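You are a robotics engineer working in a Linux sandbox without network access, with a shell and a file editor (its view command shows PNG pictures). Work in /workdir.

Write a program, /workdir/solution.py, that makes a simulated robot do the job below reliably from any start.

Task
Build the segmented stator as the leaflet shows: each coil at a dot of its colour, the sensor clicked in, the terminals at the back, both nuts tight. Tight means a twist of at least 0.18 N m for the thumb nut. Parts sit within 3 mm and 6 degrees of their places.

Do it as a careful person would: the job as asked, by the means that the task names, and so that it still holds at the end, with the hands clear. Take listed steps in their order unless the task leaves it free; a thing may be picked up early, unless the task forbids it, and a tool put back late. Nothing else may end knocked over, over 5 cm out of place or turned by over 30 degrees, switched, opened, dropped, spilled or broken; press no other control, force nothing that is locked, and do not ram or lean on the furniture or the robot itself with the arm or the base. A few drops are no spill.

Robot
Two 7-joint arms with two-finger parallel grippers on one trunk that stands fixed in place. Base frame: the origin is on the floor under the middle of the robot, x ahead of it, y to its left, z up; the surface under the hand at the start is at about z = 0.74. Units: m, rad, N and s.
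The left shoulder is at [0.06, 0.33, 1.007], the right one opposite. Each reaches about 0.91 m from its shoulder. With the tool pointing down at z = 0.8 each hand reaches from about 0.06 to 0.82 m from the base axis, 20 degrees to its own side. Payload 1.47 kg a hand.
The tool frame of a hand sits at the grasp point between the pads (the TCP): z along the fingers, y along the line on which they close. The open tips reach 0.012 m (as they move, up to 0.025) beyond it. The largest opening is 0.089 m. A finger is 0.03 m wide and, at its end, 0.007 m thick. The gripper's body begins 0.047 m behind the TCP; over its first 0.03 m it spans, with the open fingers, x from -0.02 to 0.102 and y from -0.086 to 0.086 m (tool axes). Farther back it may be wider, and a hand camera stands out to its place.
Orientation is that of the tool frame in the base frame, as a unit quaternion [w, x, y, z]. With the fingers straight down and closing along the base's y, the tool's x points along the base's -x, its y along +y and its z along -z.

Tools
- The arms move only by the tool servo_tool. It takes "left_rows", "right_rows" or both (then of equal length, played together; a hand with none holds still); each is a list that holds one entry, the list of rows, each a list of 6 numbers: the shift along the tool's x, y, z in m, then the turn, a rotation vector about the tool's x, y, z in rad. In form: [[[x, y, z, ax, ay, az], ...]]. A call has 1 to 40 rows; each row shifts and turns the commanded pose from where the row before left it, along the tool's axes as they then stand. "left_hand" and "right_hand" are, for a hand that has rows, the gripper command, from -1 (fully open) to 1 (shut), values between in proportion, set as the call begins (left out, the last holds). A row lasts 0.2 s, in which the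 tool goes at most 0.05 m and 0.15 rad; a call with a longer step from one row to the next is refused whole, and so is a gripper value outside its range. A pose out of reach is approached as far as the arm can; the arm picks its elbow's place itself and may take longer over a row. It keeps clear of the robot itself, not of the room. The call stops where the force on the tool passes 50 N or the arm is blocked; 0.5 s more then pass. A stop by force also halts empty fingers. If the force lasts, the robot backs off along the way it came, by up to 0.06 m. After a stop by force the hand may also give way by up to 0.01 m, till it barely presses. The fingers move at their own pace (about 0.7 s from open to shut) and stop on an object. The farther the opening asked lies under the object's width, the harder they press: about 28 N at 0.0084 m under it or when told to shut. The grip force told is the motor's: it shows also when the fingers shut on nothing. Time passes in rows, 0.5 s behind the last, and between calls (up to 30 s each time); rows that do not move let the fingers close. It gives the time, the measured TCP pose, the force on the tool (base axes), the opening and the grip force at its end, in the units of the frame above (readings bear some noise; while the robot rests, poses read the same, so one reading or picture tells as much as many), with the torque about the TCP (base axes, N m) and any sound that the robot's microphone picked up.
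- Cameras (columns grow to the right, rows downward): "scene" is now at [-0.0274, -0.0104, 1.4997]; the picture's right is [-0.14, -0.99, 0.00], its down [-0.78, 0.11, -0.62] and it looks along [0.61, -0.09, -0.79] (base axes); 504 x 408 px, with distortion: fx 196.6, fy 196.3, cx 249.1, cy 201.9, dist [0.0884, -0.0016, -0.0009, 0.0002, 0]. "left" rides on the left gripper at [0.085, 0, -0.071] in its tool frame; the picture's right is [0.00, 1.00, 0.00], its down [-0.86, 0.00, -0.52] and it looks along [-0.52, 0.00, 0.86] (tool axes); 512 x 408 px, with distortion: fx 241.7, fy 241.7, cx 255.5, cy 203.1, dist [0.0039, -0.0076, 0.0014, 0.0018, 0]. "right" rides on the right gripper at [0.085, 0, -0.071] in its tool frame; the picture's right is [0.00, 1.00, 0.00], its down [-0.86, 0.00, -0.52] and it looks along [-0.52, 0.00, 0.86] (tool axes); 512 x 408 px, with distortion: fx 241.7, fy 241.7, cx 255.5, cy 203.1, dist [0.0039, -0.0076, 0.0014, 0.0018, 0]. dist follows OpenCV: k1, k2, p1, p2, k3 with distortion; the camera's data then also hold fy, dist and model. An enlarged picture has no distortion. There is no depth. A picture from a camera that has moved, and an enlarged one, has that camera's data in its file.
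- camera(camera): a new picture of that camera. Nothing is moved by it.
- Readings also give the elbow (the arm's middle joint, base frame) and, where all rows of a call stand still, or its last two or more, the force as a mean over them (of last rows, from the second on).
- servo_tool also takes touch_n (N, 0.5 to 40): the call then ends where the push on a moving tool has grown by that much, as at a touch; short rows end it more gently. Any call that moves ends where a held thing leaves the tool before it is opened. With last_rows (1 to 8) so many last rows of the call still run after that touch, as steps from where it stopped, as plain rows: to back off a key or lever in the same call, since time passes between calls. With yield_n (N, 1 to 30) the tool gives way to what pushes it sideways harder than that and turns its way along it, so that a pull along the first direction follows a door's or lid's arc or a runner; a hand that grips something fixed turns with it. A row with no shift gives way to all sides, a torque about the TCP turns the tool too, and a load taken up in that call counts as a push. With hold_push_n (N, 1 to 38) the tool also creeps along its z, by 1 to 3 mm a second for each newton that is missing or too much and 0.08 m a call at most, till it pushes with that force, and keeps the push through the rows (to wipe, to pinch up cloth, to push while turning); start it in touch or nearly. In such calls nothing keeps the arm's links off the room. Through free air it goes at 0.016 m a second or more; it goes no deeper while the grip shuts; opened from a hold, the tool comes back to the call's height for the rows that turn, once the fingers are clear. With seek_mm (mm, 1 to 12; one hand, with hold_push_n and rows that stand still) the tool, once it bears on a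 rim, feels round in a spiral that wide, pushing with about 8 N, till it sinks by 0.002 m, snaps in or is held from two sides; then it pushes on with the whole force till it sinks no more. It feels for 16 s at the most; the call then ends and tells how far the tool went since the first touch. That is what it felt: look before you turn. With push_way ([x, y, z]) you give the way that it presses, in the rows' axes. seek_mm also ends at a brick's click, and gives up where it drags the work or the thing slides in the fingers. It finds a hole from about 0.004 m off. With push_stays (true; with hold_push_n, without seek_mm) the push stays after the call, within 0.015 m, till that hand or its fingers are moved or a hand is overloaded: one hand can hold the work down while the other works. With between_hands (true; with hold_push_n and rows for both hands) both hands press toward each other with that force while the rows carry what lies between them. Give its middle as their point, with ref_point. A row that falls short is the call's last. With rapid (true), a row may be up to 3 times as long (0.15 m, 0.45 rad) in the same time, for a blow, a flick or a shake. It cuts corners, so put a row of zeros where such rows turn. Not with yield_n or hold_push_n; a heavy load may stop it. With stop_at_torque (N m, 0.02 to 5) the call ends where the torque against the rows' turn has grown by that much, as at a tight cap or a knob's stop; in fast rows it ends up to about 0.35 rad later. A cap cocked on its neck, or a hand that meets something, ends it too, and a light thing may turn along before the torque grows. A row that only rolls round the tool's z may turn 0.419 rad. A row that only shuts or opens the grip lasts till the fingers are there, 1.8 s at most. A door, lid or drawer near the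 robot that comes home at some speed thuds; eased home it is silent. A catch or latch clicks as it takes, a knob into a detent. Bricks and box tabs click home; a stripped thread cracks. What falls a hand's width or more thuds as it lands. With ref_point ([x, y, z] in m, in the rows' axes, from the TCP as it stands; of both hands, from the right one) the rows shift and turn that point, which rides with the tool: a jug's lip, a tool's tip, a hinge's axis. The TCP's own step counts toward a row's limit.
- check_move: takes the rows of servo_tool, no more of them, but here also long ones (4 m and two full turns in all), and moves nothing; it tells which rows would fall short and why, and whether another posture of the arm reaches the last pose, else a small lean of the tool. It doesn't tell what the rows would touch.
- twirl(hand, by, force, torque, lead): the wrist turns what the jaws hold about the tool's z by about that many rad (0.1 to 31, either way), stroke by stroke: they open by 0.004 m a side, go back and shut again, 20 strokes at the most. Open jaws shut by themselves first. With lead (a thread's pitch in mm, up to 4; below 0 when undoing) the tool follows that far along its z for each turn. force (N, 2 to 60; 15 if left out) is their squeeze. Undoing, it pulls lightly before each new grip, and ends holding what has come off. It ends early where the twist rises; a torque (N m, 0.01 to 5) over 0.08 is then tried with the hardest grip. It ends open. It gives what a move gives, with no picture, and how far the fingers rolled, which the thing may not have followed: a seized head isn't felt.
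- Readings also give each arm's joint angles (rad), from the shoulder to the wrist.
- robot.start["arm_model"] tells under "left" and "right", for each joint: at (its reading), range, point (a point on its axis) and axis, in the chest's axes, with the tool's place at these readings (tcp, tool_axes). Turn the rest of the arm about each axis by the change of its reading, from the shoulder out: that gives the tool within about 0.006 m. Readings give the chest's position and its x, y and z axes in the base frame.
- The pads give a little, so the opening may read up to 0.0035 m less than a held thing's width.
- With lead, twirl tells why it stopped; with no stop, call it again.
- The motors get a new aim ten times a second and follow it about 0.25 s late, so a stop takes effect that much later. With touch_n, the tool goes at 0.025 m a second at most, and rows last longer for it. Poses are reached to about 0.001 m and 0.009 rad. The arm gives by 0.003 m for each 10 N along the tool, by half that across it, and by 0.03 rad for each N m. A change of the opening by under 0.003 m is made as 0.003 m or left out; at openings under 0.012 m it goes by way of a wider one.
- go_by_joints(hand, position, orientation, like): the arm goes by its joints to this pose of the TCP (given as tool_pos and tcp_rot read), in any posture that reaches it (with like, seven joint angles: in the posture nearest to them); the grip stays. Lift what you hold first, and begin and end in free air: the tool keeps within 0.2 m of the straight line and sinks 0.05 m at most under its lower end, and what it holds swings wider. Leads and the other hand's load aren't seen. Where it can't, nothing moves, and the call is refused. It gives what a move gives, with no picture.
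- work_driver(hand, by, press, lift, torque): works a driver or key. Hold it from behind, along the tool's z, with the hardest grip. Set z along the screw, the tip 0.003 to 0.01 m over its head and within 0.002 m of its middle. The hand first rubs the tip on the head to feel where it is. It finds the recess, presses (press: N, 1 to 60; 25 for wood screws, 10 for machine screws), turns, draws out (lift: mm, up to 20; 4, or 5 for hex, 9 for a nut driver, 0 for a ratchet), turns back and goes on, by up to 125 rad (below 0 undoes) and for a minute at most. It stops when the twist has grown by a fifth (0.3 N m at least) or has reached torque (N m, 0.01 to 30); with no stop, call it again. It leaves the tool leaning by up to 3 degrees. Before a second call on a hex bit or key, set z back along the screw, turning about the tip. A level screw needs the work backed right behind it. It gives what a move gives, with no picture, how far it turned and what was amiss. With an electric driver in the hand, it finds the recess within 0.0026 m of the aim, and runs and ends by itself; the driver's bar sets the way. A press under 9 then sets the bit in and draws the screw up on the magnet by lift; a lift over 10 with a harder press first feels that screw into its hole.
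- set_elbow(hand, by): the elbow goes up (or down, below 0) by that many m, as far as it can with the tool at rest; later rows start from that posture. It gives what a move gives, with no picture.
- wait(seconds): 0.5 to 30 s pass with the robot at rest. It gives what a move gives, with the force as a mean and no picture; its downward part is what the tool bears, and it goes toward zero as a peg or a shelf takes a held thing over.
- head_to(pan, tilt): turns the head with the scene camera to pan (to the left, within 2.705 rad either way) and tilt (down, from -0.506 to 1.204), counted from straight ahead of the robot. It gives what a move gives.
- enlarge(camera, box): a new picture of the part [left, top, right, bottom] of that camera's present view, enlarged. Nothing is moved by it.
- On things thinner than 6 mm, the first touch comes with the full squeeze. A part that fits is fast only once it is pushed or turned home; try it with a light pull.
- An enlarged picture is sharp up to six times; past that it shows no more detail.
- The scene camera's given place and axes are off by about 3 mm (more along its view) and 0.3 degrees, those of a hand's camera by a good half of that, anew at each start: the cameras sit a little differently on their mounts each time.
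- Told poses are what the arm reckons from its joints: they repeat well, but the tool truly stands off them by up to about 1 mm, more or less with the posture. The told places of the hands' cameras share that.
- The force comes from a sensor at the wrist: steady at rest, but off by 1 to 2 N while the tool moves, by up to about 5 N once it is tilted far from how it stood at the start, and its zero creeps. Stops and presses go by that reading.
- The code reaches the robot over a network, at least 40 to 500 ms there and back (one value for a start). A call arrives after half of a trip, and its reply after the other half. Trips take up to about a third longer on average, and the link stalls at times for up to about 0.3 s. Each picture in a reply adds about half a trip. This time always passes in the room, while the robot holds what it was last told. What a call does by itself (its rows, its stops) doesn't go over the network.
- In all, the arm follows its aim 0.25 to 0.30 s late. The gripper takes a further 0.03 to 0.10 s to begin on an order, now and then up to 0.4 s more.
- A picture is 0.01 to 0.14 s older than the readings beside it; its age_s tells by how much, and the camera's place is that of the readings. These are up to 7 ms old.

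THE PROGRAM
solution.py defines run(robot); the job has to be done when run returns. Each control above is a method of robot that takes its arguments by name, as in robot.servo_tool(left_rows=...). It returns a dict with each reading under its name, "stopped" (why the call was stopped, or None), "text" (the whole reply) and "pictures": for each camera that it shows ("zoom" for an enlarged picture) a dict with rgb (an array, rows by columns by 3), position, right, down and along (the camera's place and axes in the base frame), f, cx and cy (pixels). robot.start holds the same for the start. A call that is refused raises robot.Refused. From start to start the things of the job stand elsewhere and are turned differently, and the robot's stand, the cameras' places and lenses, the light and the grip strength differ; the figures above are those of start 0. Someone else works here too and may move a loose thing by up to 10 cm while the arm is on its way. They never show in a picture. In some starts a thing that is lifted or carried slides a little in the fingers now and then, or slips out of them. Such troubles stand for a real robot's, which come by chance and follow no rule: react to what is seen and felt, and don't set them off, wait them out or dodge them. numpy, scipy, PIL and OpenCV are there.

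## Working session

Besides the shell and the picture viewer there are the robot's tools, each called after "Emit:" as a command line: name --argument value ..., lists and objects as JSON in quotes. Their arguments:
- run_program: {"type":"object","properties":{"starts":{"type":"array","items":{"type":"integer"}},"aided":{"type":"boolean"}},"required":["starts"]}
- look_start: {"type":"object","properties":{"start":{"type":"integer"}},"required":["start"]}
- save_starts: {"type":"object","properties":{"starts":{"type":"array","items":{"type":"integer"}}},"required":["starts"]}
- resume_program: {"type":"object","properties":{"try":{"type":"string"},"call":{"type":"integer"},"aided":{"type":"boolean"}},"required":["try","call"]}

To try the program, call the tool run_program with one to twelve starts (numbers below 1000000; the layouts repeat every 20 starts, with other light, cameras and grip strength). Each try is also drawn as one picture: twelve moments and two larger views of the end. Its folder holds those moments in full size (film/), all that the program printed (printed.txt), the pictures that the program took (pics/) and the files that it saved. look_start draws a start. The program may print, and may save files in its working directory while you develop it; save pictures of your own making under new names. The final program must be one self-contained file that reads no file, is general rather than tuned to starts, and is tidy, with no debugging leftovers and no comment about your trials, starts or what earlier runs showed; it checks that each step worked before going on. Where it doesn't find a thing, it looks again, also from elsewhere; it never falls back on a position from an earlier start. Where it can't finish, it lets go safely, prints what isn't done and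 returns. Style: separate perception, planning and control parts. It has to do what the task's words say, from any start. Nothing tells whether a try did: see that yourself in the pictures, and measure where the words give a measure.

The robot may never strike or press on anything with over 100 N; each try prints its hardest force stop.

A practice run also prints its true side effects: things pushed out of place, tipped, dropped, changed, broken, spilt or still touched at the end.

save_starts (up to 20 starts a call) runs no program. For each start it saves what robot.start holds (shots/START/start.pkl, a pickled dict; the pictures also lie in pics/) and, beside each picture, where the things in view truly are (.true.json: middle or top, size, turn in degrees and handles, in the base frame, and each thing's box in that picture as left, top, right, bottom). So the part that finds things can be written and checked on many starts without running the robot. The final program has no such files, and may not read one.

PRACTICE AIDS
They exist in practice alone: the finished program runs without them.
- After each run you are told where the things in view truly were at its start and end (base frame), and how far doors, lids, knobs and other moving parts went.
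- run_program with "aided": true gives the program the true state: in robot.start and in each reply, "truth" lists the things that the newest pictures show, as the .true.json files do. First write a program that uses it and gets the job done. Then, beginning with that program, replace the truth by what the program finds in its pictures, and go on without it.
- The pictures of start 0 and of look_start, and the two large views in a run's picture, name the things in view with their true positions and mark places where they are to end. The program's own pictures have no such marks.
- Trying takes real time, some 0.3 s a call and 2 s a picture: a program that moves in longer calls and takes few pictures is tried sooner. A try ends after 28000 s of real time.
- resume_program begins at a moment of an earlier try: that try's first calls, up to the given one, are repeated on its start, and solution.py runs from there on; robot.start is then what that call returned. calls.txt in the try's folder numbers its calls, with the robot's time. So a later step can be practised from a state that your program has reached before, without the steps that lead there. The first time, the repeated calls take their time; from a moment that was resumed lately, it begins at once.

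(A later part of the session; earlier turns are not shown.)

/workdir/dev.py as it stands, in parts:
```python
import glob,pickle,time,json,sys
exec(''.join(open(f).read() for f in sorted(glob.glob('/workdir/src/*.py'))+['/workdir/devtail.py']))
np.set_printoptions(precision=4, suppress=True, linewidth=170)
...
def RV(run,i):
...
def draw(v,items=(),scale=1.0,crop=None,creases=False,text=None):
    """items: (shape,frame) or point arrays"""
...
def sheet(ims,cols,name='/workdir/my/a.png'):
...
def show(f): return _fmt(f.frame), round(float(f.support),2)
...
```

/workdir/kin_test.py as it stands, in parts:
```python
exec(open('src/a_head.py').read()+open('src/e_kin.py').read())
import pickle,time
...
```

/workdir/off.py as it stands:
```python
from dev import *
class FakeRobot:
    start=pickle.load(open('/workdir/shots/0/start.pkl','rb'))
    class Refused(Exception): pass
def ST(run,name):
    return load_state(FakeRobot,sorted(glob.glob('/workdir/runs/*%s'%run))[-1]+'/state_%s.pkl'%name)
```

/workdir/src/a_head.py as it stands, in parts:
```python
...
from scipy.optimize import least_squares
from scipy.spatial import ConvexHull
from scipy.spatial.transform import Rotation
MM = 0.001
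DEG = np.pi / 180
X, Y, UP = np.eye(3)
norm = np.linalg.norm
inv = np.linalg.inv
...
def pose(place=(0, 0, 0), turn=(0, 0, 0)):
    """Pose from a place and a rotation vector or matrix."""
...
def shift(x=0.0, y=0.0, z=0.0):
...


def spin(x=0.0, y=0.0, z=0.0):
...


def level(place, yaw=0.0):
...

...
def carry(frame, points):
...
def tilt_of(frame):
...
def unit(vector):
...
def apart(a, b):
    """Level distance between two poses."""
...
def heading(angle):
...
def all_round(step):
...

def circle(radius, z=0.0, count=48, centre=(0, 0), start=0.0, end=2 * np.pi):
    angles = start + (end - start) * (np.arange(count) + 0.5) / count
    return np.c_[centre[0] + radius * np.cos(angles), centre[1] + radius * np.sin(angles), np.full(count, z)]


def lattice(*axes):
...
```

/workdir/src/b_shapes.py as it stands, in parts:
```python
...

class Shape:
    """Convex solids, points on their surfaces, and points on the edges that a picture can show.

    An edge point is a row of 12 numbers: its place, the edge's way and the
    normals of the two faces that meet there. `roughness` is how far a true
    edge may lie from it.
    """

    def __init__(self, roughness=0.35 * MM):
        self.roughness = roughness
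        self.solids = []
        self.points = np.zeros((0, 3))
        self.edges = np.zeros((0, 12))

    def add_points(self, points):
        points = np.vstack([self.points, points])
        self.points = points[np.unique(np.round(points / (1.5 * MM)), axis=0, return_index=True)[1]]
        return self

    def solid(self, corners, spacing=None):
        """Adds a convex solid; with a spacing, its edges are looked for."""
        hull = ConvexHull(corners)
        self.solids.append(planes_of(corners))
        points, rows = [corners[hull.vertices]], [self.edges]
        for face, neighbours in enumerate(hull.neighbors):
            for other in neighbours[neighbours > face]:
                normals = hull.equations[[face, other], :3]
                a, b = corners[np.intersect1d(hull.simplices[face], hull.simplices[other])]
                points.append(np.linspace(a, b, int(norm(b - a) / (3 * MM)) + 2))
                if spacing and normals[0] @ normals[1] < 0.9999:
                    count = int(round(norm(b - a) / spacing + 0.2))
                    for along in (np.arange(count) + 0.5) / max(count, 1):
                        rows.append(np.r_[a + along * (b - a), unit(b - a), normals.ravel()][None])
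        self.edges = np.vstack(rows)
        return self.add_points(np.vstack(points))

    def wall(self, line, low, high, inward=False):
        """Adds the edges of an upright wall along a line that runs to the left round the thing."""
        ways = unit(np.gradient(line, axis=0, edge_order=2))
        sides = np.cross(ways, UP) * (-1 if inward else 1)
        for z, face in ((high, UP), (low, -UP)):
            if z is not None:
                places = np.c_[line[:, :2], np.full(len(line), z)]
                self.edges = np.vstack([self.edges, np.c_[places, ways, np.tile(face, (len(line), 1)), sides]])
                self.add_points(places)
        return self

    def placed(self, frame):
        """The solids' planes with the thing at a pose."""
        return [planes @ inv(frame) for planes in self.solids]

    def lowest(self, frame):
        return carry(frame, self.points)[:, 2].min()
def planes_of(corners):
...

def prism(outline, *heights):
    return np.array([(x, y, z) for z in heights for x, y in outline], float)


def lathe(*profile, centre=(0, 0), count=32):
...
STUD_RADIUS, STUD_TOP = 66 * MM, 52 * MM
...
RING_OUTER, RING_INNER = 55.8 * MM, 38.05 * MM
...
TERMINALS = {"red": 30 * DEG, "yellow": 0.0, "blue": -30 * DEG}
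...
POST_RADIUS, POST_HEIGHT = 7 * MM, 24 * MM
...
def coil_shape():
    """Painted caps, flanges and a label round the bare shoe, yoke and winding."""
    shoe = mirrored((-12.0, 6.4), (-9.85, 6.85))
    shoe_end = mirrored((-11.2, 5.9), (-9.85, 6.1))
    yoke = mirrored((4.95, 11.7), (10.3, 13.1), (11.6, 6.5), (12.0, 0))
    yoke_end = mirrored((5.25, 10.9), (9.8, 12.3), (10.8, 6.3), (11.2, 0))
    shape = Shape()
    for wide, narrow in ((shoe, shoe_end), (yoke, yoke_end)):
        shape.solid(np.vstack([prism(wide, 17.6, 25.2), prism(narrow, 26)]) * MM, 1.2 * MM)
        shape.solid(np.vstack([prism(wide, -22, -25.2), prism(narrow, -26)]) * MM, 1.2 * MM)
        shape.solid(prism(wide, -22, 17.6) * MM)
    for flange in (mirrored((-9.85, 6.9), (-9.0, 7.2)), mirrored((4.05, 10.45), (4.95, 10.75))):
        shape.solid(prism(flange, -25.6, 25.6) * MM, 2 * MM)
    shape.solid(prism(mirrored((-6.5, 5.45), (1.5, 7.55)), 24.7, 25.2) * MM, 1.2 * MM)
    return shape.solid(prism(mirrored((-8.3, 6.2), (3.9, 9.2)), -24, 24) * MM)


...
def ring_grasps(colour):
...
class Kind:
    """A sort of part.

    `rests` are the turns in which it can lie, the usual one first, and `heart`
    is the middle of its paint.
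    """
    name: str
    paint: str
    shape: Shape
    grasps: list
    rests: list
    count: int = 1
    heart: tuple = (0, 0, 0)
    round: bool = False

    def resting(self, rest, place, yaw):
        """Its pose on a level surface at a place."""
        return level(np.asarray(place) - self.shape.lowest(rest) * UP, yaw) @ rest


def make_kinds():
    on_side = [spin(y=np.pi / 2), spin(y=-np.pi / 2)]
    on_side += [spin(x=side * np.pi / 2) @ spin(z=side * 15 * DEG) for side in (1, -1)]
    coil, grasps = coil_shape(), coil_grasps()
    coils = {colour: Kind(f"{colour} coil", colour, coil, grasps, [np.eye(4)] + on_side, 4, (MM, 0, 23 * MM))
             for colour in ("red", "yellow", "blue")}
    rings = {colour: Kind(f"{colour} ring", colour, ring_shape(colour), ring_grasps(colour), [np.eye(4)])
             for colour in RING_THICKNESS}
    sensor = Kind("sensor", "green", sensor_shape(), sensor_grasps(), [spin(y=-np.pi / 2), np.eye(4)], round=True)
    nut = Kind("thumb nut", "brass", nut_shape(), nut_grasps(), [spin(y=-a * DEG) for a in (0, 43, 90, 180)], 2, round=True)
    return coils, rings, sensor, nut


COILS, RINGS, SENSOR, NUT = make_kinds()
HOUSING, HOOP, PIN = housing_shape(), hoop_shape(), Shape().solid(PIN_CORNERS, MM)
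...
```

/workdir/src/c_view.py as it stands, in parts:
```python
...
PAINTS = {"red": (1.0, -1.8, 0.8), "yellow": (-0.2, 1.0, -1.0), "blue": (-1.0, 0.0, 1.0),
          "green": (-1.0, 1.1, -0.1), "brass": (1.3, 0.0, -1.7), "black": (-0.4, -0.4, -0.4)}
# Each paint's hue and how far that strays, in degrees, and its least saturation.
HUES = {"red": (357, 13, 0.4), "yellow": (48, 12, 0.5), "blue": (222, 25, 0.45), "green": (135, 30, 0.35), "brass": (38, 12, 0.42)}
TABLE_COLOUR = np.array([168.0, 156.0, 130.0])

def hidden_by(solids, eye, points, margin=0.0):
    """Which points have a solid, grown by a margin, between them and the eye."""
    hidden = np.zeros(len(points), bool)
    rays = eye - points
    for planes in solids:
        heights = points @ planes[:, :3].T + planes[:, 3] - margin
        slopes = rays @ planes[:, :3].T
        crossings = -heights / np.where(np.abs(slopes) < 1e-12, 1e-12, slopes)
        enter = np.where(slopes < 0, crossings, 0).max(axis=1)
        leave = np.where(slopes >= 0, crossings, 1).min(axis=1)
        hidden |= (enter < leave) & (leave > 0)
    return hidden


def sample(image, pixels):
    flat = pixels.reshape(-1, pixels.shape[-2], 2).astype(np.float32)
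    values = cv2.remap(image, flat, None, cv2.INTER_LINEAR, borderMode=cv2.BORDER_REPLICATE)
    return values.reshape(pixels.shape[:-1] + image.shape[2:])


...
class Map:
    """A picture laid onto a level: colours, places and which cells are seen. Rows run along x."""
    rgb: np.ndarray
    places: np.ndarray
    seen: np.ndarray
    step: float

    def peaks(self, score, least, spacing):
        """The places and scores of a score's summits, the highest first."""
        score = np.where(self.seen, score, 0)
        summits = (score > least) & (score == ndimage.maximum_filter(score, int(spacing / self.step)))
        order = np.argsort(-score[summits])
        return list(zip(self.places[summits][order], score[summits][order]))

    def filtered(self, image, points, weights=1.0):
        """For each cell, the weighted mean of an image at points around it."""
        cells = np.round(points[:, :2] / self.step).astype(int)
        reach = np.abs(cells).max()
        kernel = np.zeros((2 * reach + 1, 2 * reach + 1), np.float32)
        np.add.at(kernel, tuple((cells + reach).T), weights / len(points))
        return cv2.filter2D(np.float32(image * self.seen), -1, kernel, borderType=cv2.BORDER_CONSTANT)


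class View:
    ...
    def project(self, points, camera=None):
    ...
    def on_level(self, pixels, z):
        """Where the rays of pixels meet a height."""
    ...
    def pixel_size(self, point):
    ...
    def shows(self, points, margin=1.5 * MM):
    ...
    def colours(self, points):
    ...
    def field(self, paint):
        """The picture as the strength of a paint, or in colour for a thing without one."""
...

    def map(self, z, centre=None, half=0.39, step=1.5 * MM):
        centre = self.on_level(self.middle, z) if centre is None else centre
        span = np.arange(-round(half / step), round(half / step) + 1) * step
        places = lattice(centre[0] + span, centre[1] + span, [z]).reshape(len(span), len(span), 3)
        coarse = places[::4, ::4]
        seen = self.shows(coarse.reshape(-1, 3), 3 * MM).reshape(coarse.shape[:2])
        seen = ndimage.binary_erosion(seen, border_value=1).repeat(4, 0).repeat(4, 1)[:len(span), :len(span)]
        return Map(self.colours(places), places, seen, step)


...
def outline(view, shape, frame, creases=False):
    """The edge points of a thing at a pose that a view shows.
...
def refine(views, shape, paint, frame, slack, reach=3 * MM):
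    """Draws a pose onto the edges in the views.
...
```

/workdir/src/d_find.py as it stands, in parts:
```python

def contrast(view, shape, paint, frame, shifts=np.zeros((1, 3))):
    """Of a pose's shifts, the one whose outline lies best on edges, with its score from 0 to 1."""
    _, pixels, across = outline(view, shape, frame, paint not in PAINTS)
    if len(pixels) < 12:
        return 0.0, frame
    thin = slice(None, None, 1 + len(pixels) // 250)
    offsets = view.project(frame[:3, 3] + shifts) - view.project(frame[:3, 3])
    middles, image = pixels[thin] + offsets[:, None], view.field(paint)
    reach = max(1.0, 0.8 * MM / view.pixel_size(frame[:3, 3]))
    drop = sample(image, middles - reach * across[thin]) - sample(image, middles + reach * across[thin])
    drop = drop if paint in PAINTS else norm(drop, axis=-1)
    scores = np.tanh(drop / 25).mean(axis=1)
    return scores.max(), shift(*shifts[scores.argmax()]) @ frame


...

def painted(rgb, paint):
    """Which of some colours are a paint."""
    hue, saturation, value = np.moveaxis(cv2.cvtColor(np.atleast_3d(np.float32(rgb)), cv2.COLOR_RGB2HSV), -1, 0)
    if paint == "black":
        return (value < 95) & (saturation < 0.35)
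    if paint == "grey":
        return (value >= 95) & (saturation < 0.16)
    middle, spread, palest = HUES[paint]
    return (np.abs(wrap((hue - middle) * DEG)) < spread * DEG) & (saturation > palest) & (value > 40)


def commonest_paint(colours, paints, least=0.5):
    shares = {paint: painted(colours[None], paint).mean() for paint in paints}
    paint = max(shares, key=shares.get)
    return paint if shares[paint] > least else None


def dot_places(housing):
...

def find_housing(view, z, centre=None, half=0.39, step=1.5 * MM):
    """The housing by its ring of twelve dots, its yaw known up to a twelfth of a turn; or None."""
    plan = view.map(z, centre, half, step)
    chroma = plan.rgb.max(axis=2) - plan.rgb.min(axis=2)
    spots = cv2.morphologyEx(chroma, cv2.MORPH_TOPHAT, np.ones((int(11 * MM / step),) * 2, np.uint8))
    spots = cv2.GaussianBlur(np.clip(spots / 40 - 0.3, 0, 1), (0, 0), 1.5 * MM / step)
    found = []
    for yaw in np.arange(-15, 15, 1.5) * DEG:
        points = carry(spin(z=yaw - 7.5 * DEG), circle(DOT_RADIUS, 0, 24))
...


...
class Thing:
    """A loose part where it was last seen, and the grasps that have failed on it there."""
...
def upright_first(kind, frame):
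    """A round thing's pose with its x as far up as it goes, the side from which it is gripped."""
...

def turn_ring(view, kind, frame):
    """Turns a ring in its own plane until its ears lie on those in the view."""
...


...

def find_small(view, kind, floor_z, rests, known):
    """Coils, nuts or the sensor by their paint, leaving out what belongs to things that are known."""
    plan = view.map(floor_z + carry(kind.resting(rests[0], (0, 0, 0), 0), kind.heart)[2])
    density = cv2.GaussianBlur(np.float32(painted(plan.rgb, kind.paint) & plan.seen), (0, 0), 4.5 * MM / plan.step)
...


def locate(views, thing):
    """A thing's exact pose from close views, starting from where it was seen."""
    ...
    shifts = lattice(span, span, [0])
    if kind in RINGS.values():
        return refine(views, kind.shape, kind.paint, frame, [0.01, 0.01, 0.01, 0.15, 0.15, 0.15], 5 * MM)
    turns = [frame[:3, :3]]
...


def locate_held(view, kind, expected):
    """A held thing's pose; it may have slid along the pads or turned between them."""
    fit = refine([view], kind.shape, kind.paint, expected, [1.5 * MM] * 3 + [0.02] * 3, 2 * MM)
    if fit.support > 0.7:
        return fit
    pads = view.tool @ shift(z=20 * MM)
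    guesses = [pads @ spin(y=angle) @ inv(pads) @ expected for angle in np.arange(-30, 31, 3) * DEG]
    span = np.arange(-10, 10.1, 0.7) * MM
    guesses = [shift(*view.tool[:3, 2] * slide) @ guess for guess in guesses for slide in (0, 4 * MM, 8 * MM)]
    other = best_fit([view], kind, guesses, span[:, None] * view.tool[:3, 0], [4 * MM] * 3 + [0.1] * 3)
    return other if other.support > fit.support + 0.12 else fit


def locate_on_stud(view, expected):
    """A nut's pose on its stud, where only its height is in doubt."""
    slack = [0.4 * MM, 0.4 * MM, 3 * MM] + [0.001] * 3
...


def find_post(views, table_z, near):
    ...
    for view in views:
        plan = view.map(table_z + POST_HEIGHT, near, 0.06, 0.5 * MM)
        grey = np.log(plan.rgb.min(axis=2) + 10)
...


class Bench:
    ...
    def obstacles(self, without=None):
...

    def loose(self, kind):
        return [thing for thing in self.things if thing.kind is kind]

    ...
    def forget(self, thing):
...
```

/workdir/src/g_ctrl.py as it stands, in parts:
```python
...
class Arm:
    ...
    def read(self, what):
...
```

View /workdir/my/a.png

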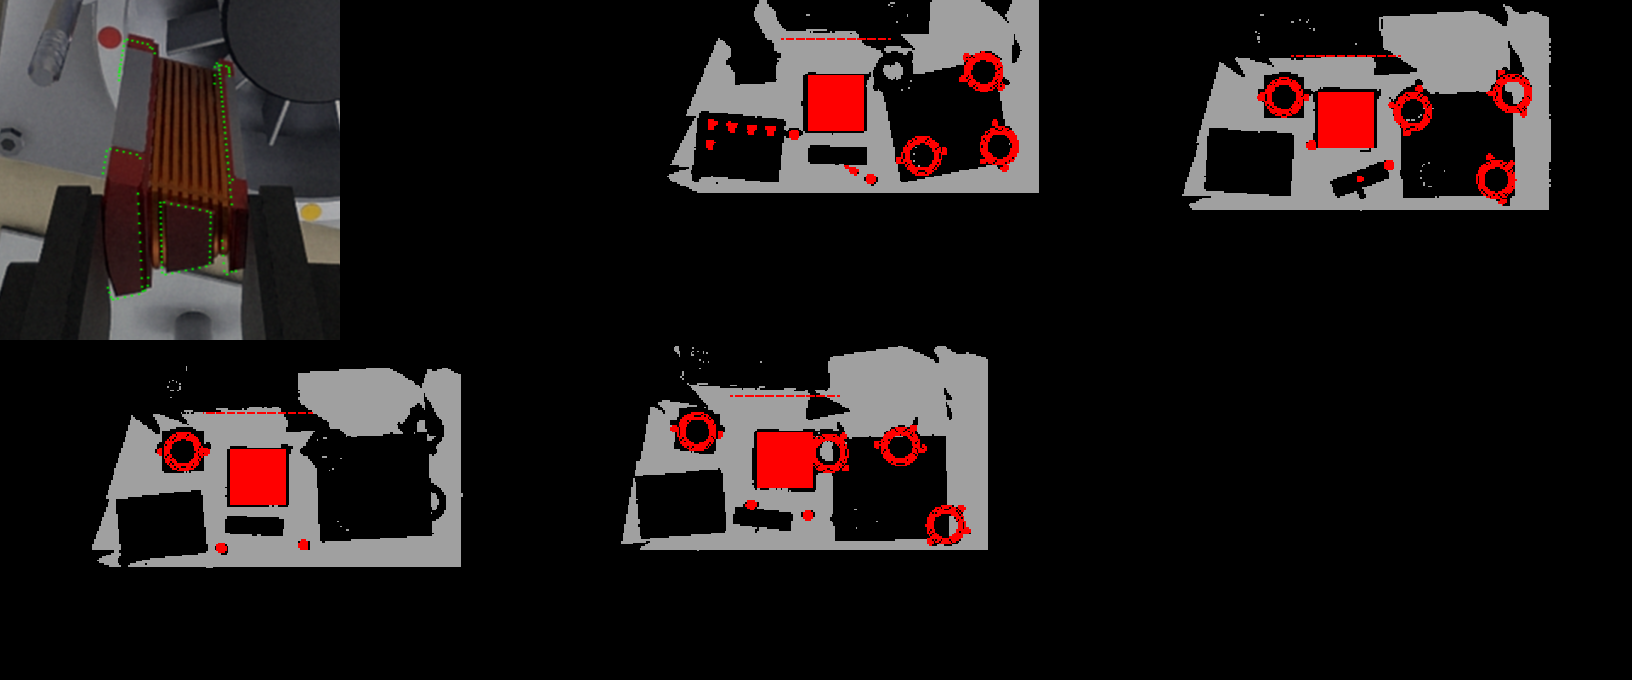

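```bash
cd /workdir && cp -r src src_021 && python - <<'EOF'
import re
def sub(path, old, new, count=1):
    s=open(path).read()
    assert s.count(old)>=1, (path, old)
    open(path,'w').write(s.replace(old,new) if count==0 else s.replace(old,new,count))
A,B,C,D='src/a_head.py','src/b_shapes.py','src/c_view.py','src/d_find.py'
sub(A,'''def circle(radius''','''def pointing(way):
    """A turn that brings z to a way."""
    return spin(z=np.arctan2(way[1], way[0])) @ spin(y=np.arctan2(norm(way[:2]), way[2]))


def tilts(step, widest):
    """Turns that bring z to all ways up to an angle from straight up, about a step apart."""
    return [spin(z=yaw) @ spin(y=tilt) for tilt in np.arange(0, widest + 1e-6, step)
            for yaw in all_round(2 * np.pi / max(1, round(2 * np.pi * np.sin(tilt) / step)))]


def circle(radius''')
# view
sub(C,'''"brass": (38, 12, 0.42)}''','''"brass": (38, 12, 0.42),
        "copper": (22, 12, 0.4)}''')
sub(C,'''    """A picture laid onto a level: colours, places and which cells are seen. Rows run along x."""''','''    """A picture laid onto a plane: colours, places and which cells are seen. Rows run along the plane's x."""''')
sub(C,'''    def map(self, z, centre=None, half=0.39, step=1.5 * MM):
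        centre = self.on_level(self.middle, z) if centre is None else centre
        span = np.arange(-round(half / step), round(half / step) + 1) * step
        places = lattice(centre[0] + span, centre[1] + span, [z]).reshape(len(span), len(span), 3)
''','''    def ahead(self, z):
        """The level pose at a height that the view is aimed at."""
        return level(self.on_level(self.middle, z))

    def map(self, plane, half=0.39, step=1.5 * MM):
        span = np.arange(-round(half / step), round(half / step) + 1) * step
        places = carry(plane, lattice(span, span, [0])).reshape(len(span), len(span), 3)
''')
s=open(D).read()
def block(s,start,end,new):
    i=s.index(start); j=s.index(end,i); return s[:i]+new+s[j:]
s=block(s,'def contrast(','def painted(','''def contrast(views, shape, paint, frame, shifts=np.zeros((1, 3))):
    """Of a pose's shifts, the one whose outline lies best on the views' edges, with its score from 0 to 1."""
    scores = np.zeros(len(shifts))
    for view in views:
        _, pixels, across = outline(view, shape, frame, paint not in PAINTS)
        if len(pixels) < 12:
            continue
        thin = slice(None, None, 1 + len(pixels) // 200)
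        offsets = view.project(frame[:3, 3] + shifts) - view.project(frame[:3, 3])
        middles, image = pixels[thin] + offsets[:, None], view.field(paint)
        reach = max(1.0, 0.8 * MM / view.pixel_size(frame[:3, 3]))
        drop = sample(image, middles - reach * across[thin]) - sample(image, middles + reach * across[thin])
        drop = drop if paint in PAINTS else norm(drop, axis=-1)
        scores += np.tanh(drop / 25).mean(axis=1) / len(views)
    return scores.max(), shift(*shifts[scores.argmax()]) @ frame


def best_fit(views, kind, frames, shifts, slack, tries=3):
    """The best fit that grows from any of several guesses."""
    ranked = sorted((contrast(views, kind.shape, kind.paint, frame, shifts) for frame in frames), key=lambda guess: -guess[0])
    fits = [refine(views, kind.shape, kind.paint, frame, slack, 2 * MM) for _, frame in ranked[:tries]]
    return max(fits, key=lambda fit: fit.support * contrast(views, kind.shape, kind.paint, fit.frame)[0])


''')
s=s.replace('''def find_housing(view, z, centre=None, half=0.39, step=1.5 * MM):
    """The housing by its ring of twelve dots, its yaw known up to a twelfth of a turn; or None."""
    plan = view.map(z, centre, half, step)''','''def find_housing(view, near, half=0.39, step=1.5 * MM):
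    """The housing by its ring of twelve dots, its yaw known up to a twelfth of a turn; or None."""
    plan = view.map(level(near[:3, 3]), half, step)''')
s=block(s,'def turn_ring(','def find_small(','''def turn_ring(views, kind, frame):
    """Turns a ring in its own plane until its ears lie on those in the views."""
    turns = [frame @ spin(z=yaw) for yaw in np.arange(0, 180, 3) * DEG]
    ears = Shape()
    ears.edges = kind.shape.edges[norm(kind.shape.edges[:, :2], axis=1) > RING_OUTER + MM]
    return max(turns, key=lambda turned: contrast(views, ears, kind.paint, turned)[0])


def paint_share(views, points, paint):
    """The share of some points that the views show in a paint."""
    shown = np.concatenate([painted(view.colours(points[None]), paint)[0][view.shows(points)] for view in views])
    return shown.mean() if len(shown) > 8 else 0.3


def terminal_seen(views, kind, frame):
    """How much of a ring's paint the views show where its terminal belongs, from 0 to 1."""
    sleeve = lathe((4.5 * MM, 0), (3 * MM, 5 * MM), centre=STUD_RADIUS * heading(TERMINALS[kind.paint]), count=10)
    return paint_share(views, carry(frame, sleeve), kind.paint)


def sighted(views, kind, fit):
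    """The thing that a fit shows. The sensor's pin and a ring's terminal tell which way round they lie."""
    frame = fit.frame
    if kind is SENSOR and abs(frame[2, 2]) < 0.7:
        frame = max(frame, frame @ spin(x=np.pi), key=lambda each: contrast(views, PIN, "colour", each)[0])
    if kind.paint in TERMINALS and kind.hollow:
        frame = max(frame, frame @ spin(z=np.pi), key=lambda each: terminal_seen(views, kind, each))
    return Thing(kind, upright_first(kind, frame), fit.support)


def ring_guesses(view, paint, plane, half=0.39, step=1.5 * MM):
    """Where a ring may lie in a plane, by its two circles and the paint between them: scores and poses."""
    plan = view.map(plane, half, step)
    band = circle((RING_OUTER + RING_INNER) / 2)
    seen = np.maximum(plan.filtered(1.0, band), 0.7)
    filled = plan.filtered(painted(plan.rgb, paint), band) / seen
    if filled.max() < 0.5:
        return []
    along_x, along_y = cv2.Sobel(plan.rgb, -1, 0, 1) / 8, cv2.Sobel(plan.rgb, -1, 1, 0) / 8
    doubled = np.sum((along_x + 1j * along_y) ** 2, axis=2)
    doubled /= np.abs(doubled) + 12
    parts = [cv2.GaussianBlur(np.float32(part), (0, 0), 1.2) for part in (doubled.real, doubled.imag)]
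    scores = []
    for radius in (RING_OUTER, RING_INNER):
        points = circle(radius, 0, 180)
        twice = 2 * np.arctan2(points[:, 1], points[:, 0])
        scores.append(plan.filtered(parts[0], points, np.cos(twice)) + plan.filtered(parts[1], points, np.sin(twice)))
    score = np.minimum(*scores) / seen * filled * (filled > 0.5)
    return [(height, pose(place, plane[:3, :3])) for place, height in plan.peaks(score, 0.17, 0.06)]


def fit_ring_to(views, kind, guess):
    """The ring that grows from a guess of its plane and middle."""
    slack = [0.01, 0.01, 0.01, 0.15, 0.15, 0.15]
    for reach in (7 * MM, 4 * MM):
        guess = refine(views, HOOP, kind.paint, guess, slack, reach).frame
    return sighted(views, kind, refine(views, kind.shape, kind.paint, turn_ring(views, kind, guess), slack, 2 * MM))


def find_flat_rings(view, kind, table_z):
    guesses = ring_guesses(view, kind.paint, view.ahead(table_z + 14 * MM))
    return [fit_ring_to([view], kind, guess) for _, guess in guesses[:3]]


def find_fallen_rings(views, kind, centre, half):
    """Rings round a point of the bench, however they lean."""
    guesses = []
    for turn in tilts(10 * DEG, 80 * DEG):
        slope = np.sin(tilt_of(turn))
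        facing = sorted(views, key=lambda view: -unit(view.eye - centre) @ turn[:3, 2])[:2]
        for view, offset in itertools.product(facing, np.arange(-0.7 * half * slope + 0.012, 0.7 * half * slope + 0.11, 0.02)):
            guesses += [(score, guess) for score, guess in ring_guesses(view, kind.paint, shift(*centre) @ turn @ shift(z=offset), half, 2.5 * MM)
                        if -0.015 < guess[2, 3] - centre[2] - RING_OUTER * slope < 0.11]
    chosen = []
    for _, guess in sorted(guesses, key=lambda each: -each[0]):
        if len(chosen) < 12 and not any(norm(guess[:3, 2:] - other[:3, 2:]) < 0.2 and apart(guess, other) < 0.01 and abs(guess[2, 3] - other[2, 3]) < 0.01
                                       for other in chosen):
            chosen.append(guess)
    return [fit_ring_to(views, kind, guess) for guess in chosen]


''')
s=s.replace("plan = view.map(floor_z + carry(kind.resting(rests[0], (0, 0, 0), 0), kind.heart)[2])","plan = view.map(view.ahead(floor_z + carry(kind.resting(rests[0], (0, 0, 0), 0), kind.heart)[2]))")
s=s.replace('''def locate(views, thing):''','''def paint_spots(views, paint, centre, half, known):
    """Places over a point of the bench, away from the known points, where the views agree on a paint; the densest first."""
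    step, layers, places = 2 * MM, [], []
    for z in np.arange(0, 0.11, step):
        plans = [view.map(level(centre + z * UP), half, step) for view in views]
        votes, voters = sum(painted(plan.rgb, paint) & plan.seen for plan in plans), sum(plan.seen for plan in plans)
        layers.append((votes > 1) * 0.3 ** (voters - votes))
        places.append(plans[0].places)
    agreed, places = np.array(layers), np.array(places)
    cells = agreed > 0
    agreed[cells] *= KDTree(known).query(places[cells], distance_upper_bound=5 * MM)[0] > 4 * MM
    density = ndimage.gaussian_filter(agreed, 5 * MM / step, mode="constant")
    summits = (density > 0.06) & (density == ndimage.maximum_filter(density, 9))
    return places[summits][np.argsort(-density[summits])]


def find_fallen_small(views, kind, spots):
    """A coil, a nut or the sensor that has its heart at one of the first spots of its paint, however it lies."""
    guesses = []
    for spot in spots[:2]:
        if kind.round:
            turns = tilts(20 * DEG, np.pi)
        else:
            ways = [way for other in spots[:8] if 34 * MM < norm(spot - other) < 56 * MM for way in (spot - other,)]
            turns = [turn @ spin(z=roll) for turn in [*map(pointing, ways), *tilts(25 * DEG, 50 * DEG)] for roll in all_round(20 * DEG)]
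        guesses += [shift(*(spot - carry(turn, kind.heart))) @ turn for turn in turns]
    span = np.arange(-8, 8.1, 2) * MM
    slack = [5 * MM] * 3 + [0.2] * 3
    fit = best_fit(views, kind, guesses, lattice(span, span, span * 1.25 - 3 * MM), slack, 12)
    return sighted(views, kind, fit)


def locate(views, thing):''')
s=s.replace("    if kind in RINGS.values():\n        return refine(views","    if kind.hollow:\n        return refine(views")
s=block(s,'def locate_held(','def locate_on_stud(','''def locate_held(view, kind, expected):
    """A held thing's pose; it may have slid along the pads or turned between them."""
    fit = refine([view], kind.shape, kind.paint, expected, [1.5 * MM] * 3 + [0.02] * 3, 2 * MM)
    if fit.support > 0.7:
        return fit
    pads, slack = view.tool @ shift(z=20 * MM), [4 * MM] * 3 + [0.1] * 3
    slid = [shift(*view.tool[:3, 2] * slide) @ expected for slide in (0, 3 * MM, 6 * MM)]
    turned = [pads @ spin(y=angle) @ inv(pads) @ guess for angle in np.arange(-30, 31, 3) * DEG for guess in slid]
    shifts = np.arange(-10, 10.1, 0.7)[:, None] * MM * view.tool[:3, 0]
    others = [refine([view], kind.shape, kind.paint, guess, slack, 2 * MM) for guess in slid[1:]]
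    other = max(*others, best_fit([view], kind, turned, shifts, slack), key=lambda each: each.support)
    return other if other.support > fit.support + 0.12 else fit


''')
s=s.replace("plan = view.map(table_z + POST_HEIGHT, near, 0.06, 0.5 * MM)","plan = view.map(level((*near[:2], table_z + POST_HEIGHT)), 0.06, 0.5 * MM)")
open(D,'w').write(s)
sub(A,'from scipy.spatial import ConvexHull','from scipy.spatial import ConvexHull, KDTree')
sub(B,'''    round: bool = False
''','''    round: bool = False
    hollow: bool = False
''')
sub(B,'ring_grasps(colour), [np.eye(4)])','ring_grasps(colour), [np.eye(4)], hollow=True)')
EOF
cat > t8.py <<'EOF'
from off import *
vs=[RV('021_start117',i) for i in (73,74,75,76)]
b=ST('021_start117','red_ring'); be=b.bench
c=np.array([0.57,-0.12,be.table_z])
t=time.time(); th=find_fallen_rings(vs,RINGS['red'],c,0.16); print(time.time()-t)
for x in th: print(show(x))
x=max(th,key=lambda x:x.support)
ims=[draw(v,[(x.kind.shape,x.frame)],2.0,crop=330) for v in vs]
vs=[RV('021_start110',i) for i in (49,52,50,51)]
b=ST('021_start110','yellow_coil_in_slot_12'); be=b.bench
k=COILS['yellow']; be.forget(be.loose(k)[0]); c=np.array([0.53,0.08,be.table_z])
t=time.time(); sp=paint_spots(vs,'yellow',c,0.16,be.obstacles()); print(time.time()-t,sp[:6])
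sp=paint_spots(vs[2:],'yellow',np.r_[sp[0][:2],be.table_z],0.07,be.obstacles()); print(sp[:6])
t=time.time(); x=find_fallen_small(vs[2:],k,sp); print(time.time()-t,show(x),x.frame[:3,:3])
ims+=[draw(v,[(x.kind.shape,x.frame)],s,crop=330) for v,s in zip(vs,(3,3,1,1))]
sheet(ims,4)
EOF
python t8.py
```

```text
43.92741918563843
('<[585.3, -146.2, 783.7] y29.0 t47.8>', 0.79)
('<[585.4, -146.2, 783.7] y29.0 t47.8>', 0.79)
('<[585.4, -146.2, 783.7] y29.0 t47.8>', 0.79)
('<[587.5, -135.6, 773.2] y30.3 t10.7>', 0.14)
('<[585.4, -146.2, 783.7] y29.0 t47.8>', 0.79)
('<[587.9, -138.9, 770.6] y30.7 t28.7>', 0.16)
('<[585.4, -146.2, 783.7] y29.0 t47.8>', 0.79)
('<[588.0, -136.9, 766.8] y29.9 t28.4>', 0.15)
('<[589.0, -136.1, 769.9] y35.1 t20.1>', 0.14)
('<[578.7, -134.4, 763.5] y-38.3 t27.9>', 0.15)
('<[588.2, -133.8, 760.1] y29.8 t22.3>', 0.17)
('<[585.4, -146.2, 783.7] y29.0 t47.8>', 0.79)
1.0454225540161133 [[ 0.552  -0.034   0.7705]
 [ 0.552   0.048   0.7665]
 [ 0.514   0.072   0.7665]
 [ 0.514   0.066   0.8045]]
[]Traceback (most recent call last):
  File "/workdir/t8.py", line 14, in <module>
    t=time.time(); x=find_fallen_small(vs[2:],k,sp); print(time.time()-t,show(x),x.frame[:3,:3])
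                     ~~~~~~~~~~~~~~~~~^^^^^^^^^^^^^
  File "<string>", line 926, in find_fallen_small
  File "<string>", line 663, in best_fit
ValueError: max() iterable argument is empty
```

View /workdir/my/a.png

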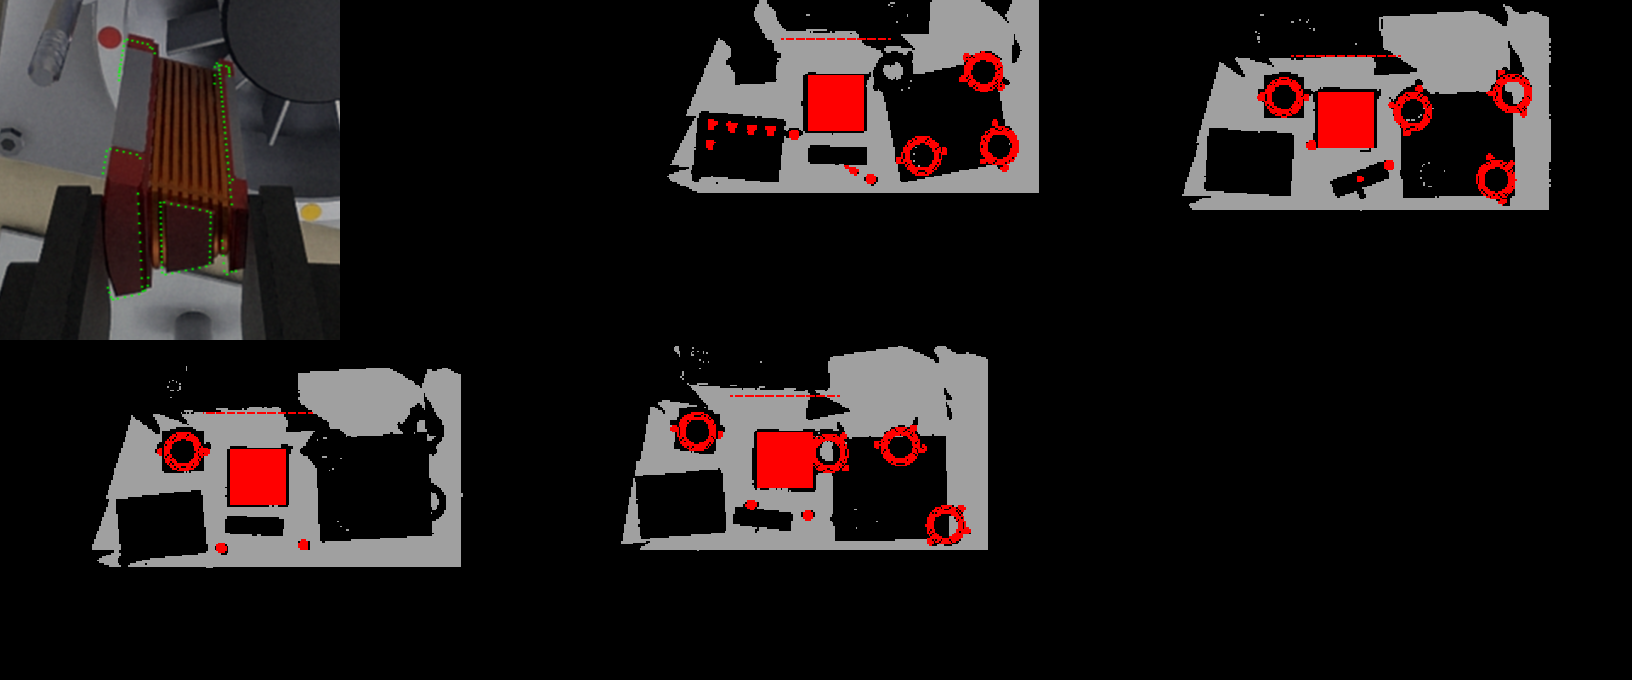

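```bash
cd /workdir && cat > ed.py <<'EOF'
A,B,C,D,E,F,G,H=['/workdir/src/'+n+'.py' for n in 'a_head b_shapes c_view d_find e_kin f_plan g_ctrl h_job'.split()]
def sub(path, old, new):
    s=open(path).read()
    assert s.count(old)==1, (s.count(old), path, old)
    open(path,'w').write(s.replace(old,new))
def block(path,start,end,new):
    s=open(path).read(); assert s.count(start)==1,(s.count(start),start)
    i=s.index(start); j=s.index(end,i+1) if end else len(s); open(path,'w').write(s[:i]+new+s[j:])
EOF
python - <<'EOF'
from ed import *
block(D,'def paint_spots(','def locate(views','''def paint_spots(views, paint, centre, half, known):
    """Places over a point of the bench where the views agree on a paint that is not that of the known points; the densest first."""
    step, layers, places = 2 * MM, [], []
    for z in np.arange(0, 0.11, step):
        plans = [view.map(level(centre + z * UP), half, step) for view in views]
        votes, voters = sum(painted(plan.rgb, paint) & plan.seen for plan in plans), sum(plan.seen for plan in plans)
        layers.append((votes > 1) * 0.3 ** (voters - votes))
        places.append(plans[0].places)
    agreed, places = np.array(layers), np.array(places)
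    cells = places[agreed > 0]
    fresh = sum((KDTree(view.project(known)).query(view.project(cells))[0] * view.pixel_size(cells) > 4 * MM)
                & painted(view.colours(cells[:, None]), paint)[:, 0] for view in views) if len(cells) else 0
    agreed[agreed > 0] *= fresh > 1
    density = ndimage.gaussian_filter(agreed, 5 * MM / step, mode="constant")
    summits = (density > 0.05) & (density == ndimage.maximum_filter(density, 9))
    return places[summits][np.argsort(-density[summits])]


def find_fallen_small(views, kind, spots):
    """A coil, a nut or the sensor that has its heart at one of the first spots of its paint, however it lies."""
    guesses = []
    for spot in spots[:2]:
        if kind.round:
            turns = tilts(20 * DEG, np.pi)
        else:
            ways = [spot - other for other in spots[:8] if 34 * MM < norm(spot - other) < 56 * MM]
            turns = [turn @ spin(z=roll) for turn in [*map(pointing, ways), *tilts(25 * DEG, 50 * DEG)] for roll in all_round(20 * DEG)]
        guesses += [shift(*(spot - carry(turn, kind.heart))) @ turn for turn in turns]
    span = np.arange(-8, 8.1, 2) * MM
    slack = [5 * MM] * 3 + [0.2] * 3
    return sighted(views, kind, best_fit(views, kind, guesses, lattice(span, span, span * 1.25 - 3 * MM), slack, 12))


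''')
sub(C,'''    flat = pixels.reshape(-1, pixels.shape[-2], 2).astype(np.float32)
    values = cv2.remap(image, flat, None, cv2.INTER_LINEAR, borderMode=cv2.BORDER_REPLICATE)
    return values.reshape(pixels.shape[:-1] + image.shape[2:])''','''    """An image's values at pixels, which OpenCV wants in rows of a limited length."""
    count = pixels.size // 2
    rows = np.zeros((count // 256 + 1, 256, 2), np.float32)
    rows.reshape(-1, 2)[:count] = pixels.reshape(-1, 2)
    values = cv2.remap(image, rows, None, cv2.INTER_LINEAR, borderMode=cv2.BORDER_REPLICATE)
    return values.reshape((-1,) + image.shape[2:])[:count].reshape(pixels.shape[:-1] + image.shape[2:])''')
sub(D,'''    def loose(self, kind):''','''    def painted_points(self, paint):
        """The points of all that is known to have a paint, or one that may be taken for it."""
        alike = ("yellow", "brass") if paint in ("yellow", "brass") else (paint,)
        parts = [(kind, self.housing @ frame) for kind, frame in self.seated] + [(thing.kind, thing.frame) for thing in self.things]
        return np.vstack([dot_places(self.housing)] + [carry(frame, kind.shape.points) for kind, frame in parts if kind.paint in alike])

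    def loose(self, kind):''')
EOF
cat > t8.py <<'EOF'
from off import *
vs=[RV('021_start117',i) for i in (73,74,75,76)]
fr=find_flat_rings(vs[0],RINGS['yellow'],0.74); print([show(x) for x in fr])
x=fit_ring_to(vs,RINGS['red'],level((0.585,-0.146,0.784))@pointing([0.3,-0.67,0.67])); print(show(x))
ims=[draw(v,[(x.kind.shape,x.frame)],2.0,crop=330) for v in vs]
vs=[RV('021_start110',i) for i in (49,52,50,51)]
b=ST('021_start110','yellow_coil_in_slot_12'); be=b.bench
k=COILS['yellow']; be.forget(be.loose(k)[0]); c=np.array([0.53,0.08,be.table_z])
t=time.time(); sp=paint_spots(vs,'yellow',c,0.16,be.painted_points('yellow')); print(time.time()-t,sp[:6])
sp=paint_spots(vs[2:],'yellow',np.r_[sp[0][:2],be.table_z],0.07,be.painted_points('yellow')); print(sp[:6])
t=time.time(); x=find_fallen_small(vs[2:],k,sp); print(time.time()-t,show(x),x.frame[:3,:3])
ims+=[draw(v,[(x.kind.shape,x.frame)],s,crop=330) for v,s in zip(vs,(3,3,1,1))]
sheet(ims,4)
EOF
python t8.py
```

```text
[('<[621.4, -257.6, 757.8] y73.9 t12.8>', 1.0)]
('<[583.6, -145.0, 781.6] y19.0 t46.9>', 0.16)
1.0583598613739014 [[0.55   0.046  0.7685]
 [0.514  0.072  0.7665]
 [0.514  0.066  0.8045]]
[[0.55   0.048  0.7645]
 [0.514  0.072  0.7665]
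 [0.55   0.05   0.8405]]
6.202544927597046 ('<[536.3, 64.7, 757.1] y145.6 t89.7>', 0.31) [[-0.0182 -0.5837  0.8118]
 [-0.0158 -0.8116 -0.584 ]
 [ 0.9997 -0.0234  0.0056]]
```

View /workdir/my/a.png

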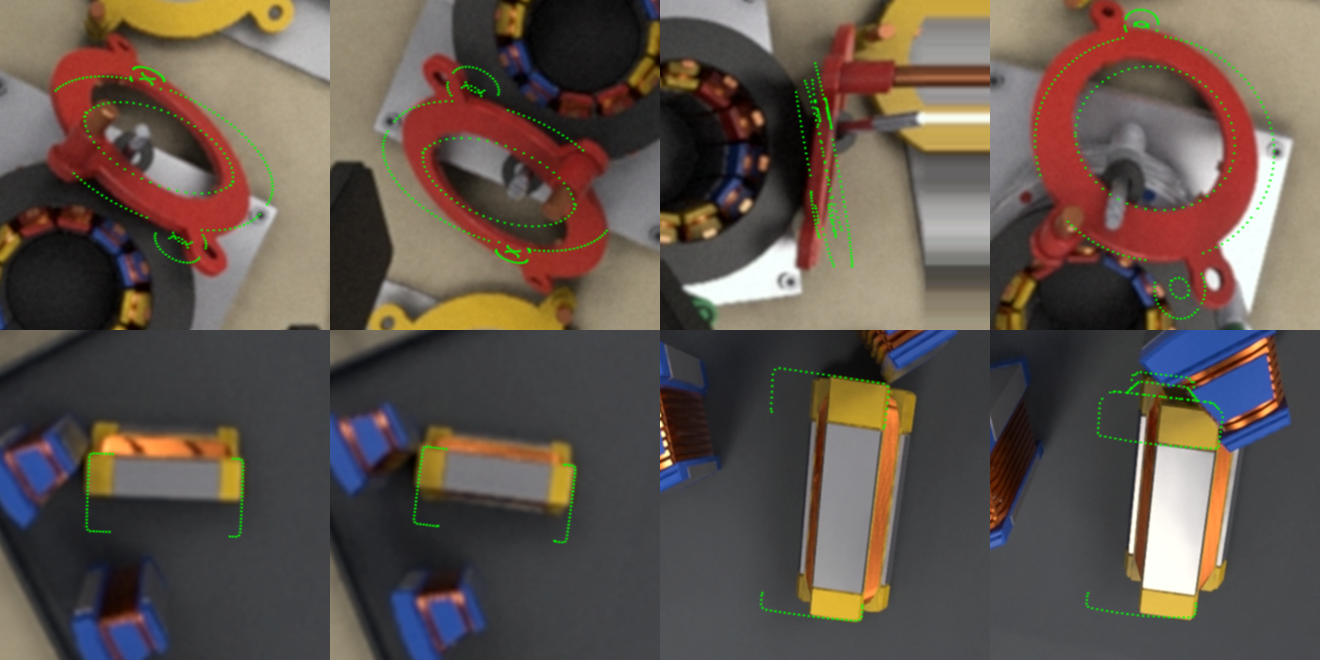

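```bash
cd /workdir && python - <<'EOF'
from ed import *
block(B,'class Shape:','    def wall(','''class Shape:
    """Convex solids, points on their surfaces, and the edges and the skin that a picture can show.

    An edge point is a row of 12 numbers: its place, the edge's way and the
    normals of the two faces that meet there. `roughness` is how far a true
    edge may lie from it. A point of the skin is a place and a normal.
    """

    def __init__(self, roughness=0.35 * MM):
        self.roughness = roughness
        self.solids = []
        self.points = np.zeros((0, 3))
        self.edges = np.zeros((0, 12))
        self.skin = np.zeros((0, 6))

    def add_points(self, points):
        points = np.vstack([self.points, points])
        self.points = points[np.unique(np.round(points / (1.5 * MM)), axis=0, return_index=True)[1]]
        return self

    def solid(self, corners, spacing=None, joint=np.zeros(3)):
        """Adds a convex solid; with a spacing, it is looked for. Its face toward `joint` sits flush on another solid."""
        hull = ConvexHull(corners)
        self.solids.append(planes_of(corners))
        points, rows = [corners[hull.vertices]], [self.edges]
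        for face, neighbours in enumerate(hull.neighbors):
            for other in neighbours[neighbours > face]:
                first, second = sorted(hull.equations[[face, other], :3], key=lambda normal: normal @ joint)
                a, b = corners[np.intersect1d(hull.simplices[face], hull.simplices[other])]
                points.append(np.linspace(a, b, int(norm(b - a) / (3 * MM)) + 2))
                if spacing and first @ second < 0.9999:
                    second = unit(0.1 * joint - first) if second @ joint > 0.99 else second
                    count = int(round(norm(b - a) / spacing + 0.2))
                    for along in (np.arange(count) + 0.5) / max(count, 1):
                        rows.append(np.r_[a + along * (b - a), unit(b - a), first, second][None])
        self.edges = np.vstack(rows)
        if spacing:
            self.skin = np.vstack([self.skin, skin_of(hull)])
        return self.add_points(np.vstack(points))

''')
sub(B,'''def prism(''','''def skin_of(hull):
    """Places and normals on a hull, evenly scattered."""
    triangles, random = hull.points[hull.simplices], np.random.default_rng(0)
    areas = np.cumsum(norm(np.cross(triangles[:, 1] - triangles[:, 0], triangles[:, 2] - triangles[:, 0]), axis=1)) / 2
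    faces = np.searchsorted(areas, np.arange(0, areas[-1], 2 * MM ** 2))
    return np.c_[np.einsum("ni,nij->nj", random.dirichlet((1, 1, 1), len(faces)), triangles[faces]), hull.equations[faces, :3]]


def prism(''')
sub(B,"prism(narrow, 26)]) * MM, 1.2 * MM)","prism(narrow, 26)]) * MM, 1.2 * MM, -UP)")
sub(B,"prism(narrow, -26)]) * MM, 1.2 * MM)","prism(narrow, -26)]) * MM, 1.2 * MM, UP)")
sub(B,'''    def placed(self, frame):
        """The solids' planes with the thing at a pose."""
        return [planes @ inv(frame) for planes in self.solids]

''','')
block(D,'def best_fit(','def painted(','''def overlap(views, shape, paint, frame, shifts=np.zeros((1, 3))):
    """Of a pose's shifts, the one whose skin covers most of the views' paint and least else, with that area as its score."""
    scores = np.zeros(len(shifts))
    for view in views:
        eye = carry(inv(frame), view.eye)
        places, normals = shape.skin[:, :3], shape.skin[:, 3:]
        slants = np.sum(unit(eye - places) * normals, axis=1)
        seen = np.flatnonzero(slants > 0.1)
        seen = seen[~hidden_by(shape.solids, eye, places[seen] + 0.1 * MM * normals[seen])]
        offsets = view.project(frame[:3, 3] + shifts) - view.project(frame[:3, 3])
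        scores += sample(view.mask(paint), view.project(carry(frame, places[seen])) + offsets[:, None]) @ slants[seen]
    return max(scores.max(), 0.0), shift(*shifts[scores.argmax()]) @ frame


def best_fit(views, kind, frames, shifts, slack, tries=3, measure=contrast):
    """The best fit that grows from any of several guesses."""
    ranked = sorted((measure(views, kind.shape, kind.paint, frame, shifts) for frame in frames), key=lambda guess: -guess[0])
    fits = [refine(views, kind.shape, kind.paint, frame, slack, 2 * MM) for _, frame in ranked[:tries]]
    return max(fits, key=lambda fit: fit.support * measure(views, kind.shape, kind.paint, fit.frame)[0])


''')
s=open(D).read(); i=s.index('def painted(rgb'); j=s.index('def commonest_paint'); fn=s[i:j]; open(D,'w').write(s[:i]+s[j:])
sub(C,'def hidden_by(',fn+'def hidden_by(')
sub(C,'''    def ahead(self''','''    def mask(self, paint):
        """The picture as 1 where it shows a paint, and as a little under 0 elsewhere."""
        if ("mask", paint) not in self.fields:
            self.fields["mask", paint] = np.where(painted(self.field("colour"), paint), 1.0, -0.6).astype(np.float32)
        return self.fields["mask", paint]

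    def ahead(self''')
sub(D,"span * 1.25 - 3 * MM), slack, 12))","span * 1.25 - 3 * MM), slack, 12, overlap))")
EOF
cat > t8.py <<'EOF'
from off import *
vs=[RV('021_start110',i) for i in (49,52,50,51)]
b=ST('021_start110','yellow_coil_in_slot_12'); be=b.bench
k=COILS['yellow']; be.forget(be.loose(k)[0]); c=np.array([0.53,0.06,be.table_z]); print(len(k.shape.skin))
sp=paint_spots(vs[2:],'yellow',c,0.07,be.painted_points('yellow')); print(sp[:6])
t=time.time(); x=find_fallen_small(vs[2:],k,sp); print(time.time()-t,show(x),x.frame[:3,:3])
ims=[draw(v,[(x.kind.shape,x.frame)],s,crop=330) for v,s in zip(vs,(3,3,1.2,1.2))]
sheet(ims,4)
EOF
python t8.py
```

```text
2966
[[0.55   0.048  0.7645]
 [0.514  0.072  0.7665]
 [0.55   0.05   0.8405]]
8.84991192817688 ('<[531.8, 59.0, 755.9] y-39.0 t89.7>', 0.51) [[-0.0272  0.585   0.8106]
 [-0.048   0.8092 -0.5856]
 [-0.9985 -0.0549  0.0061]]
```

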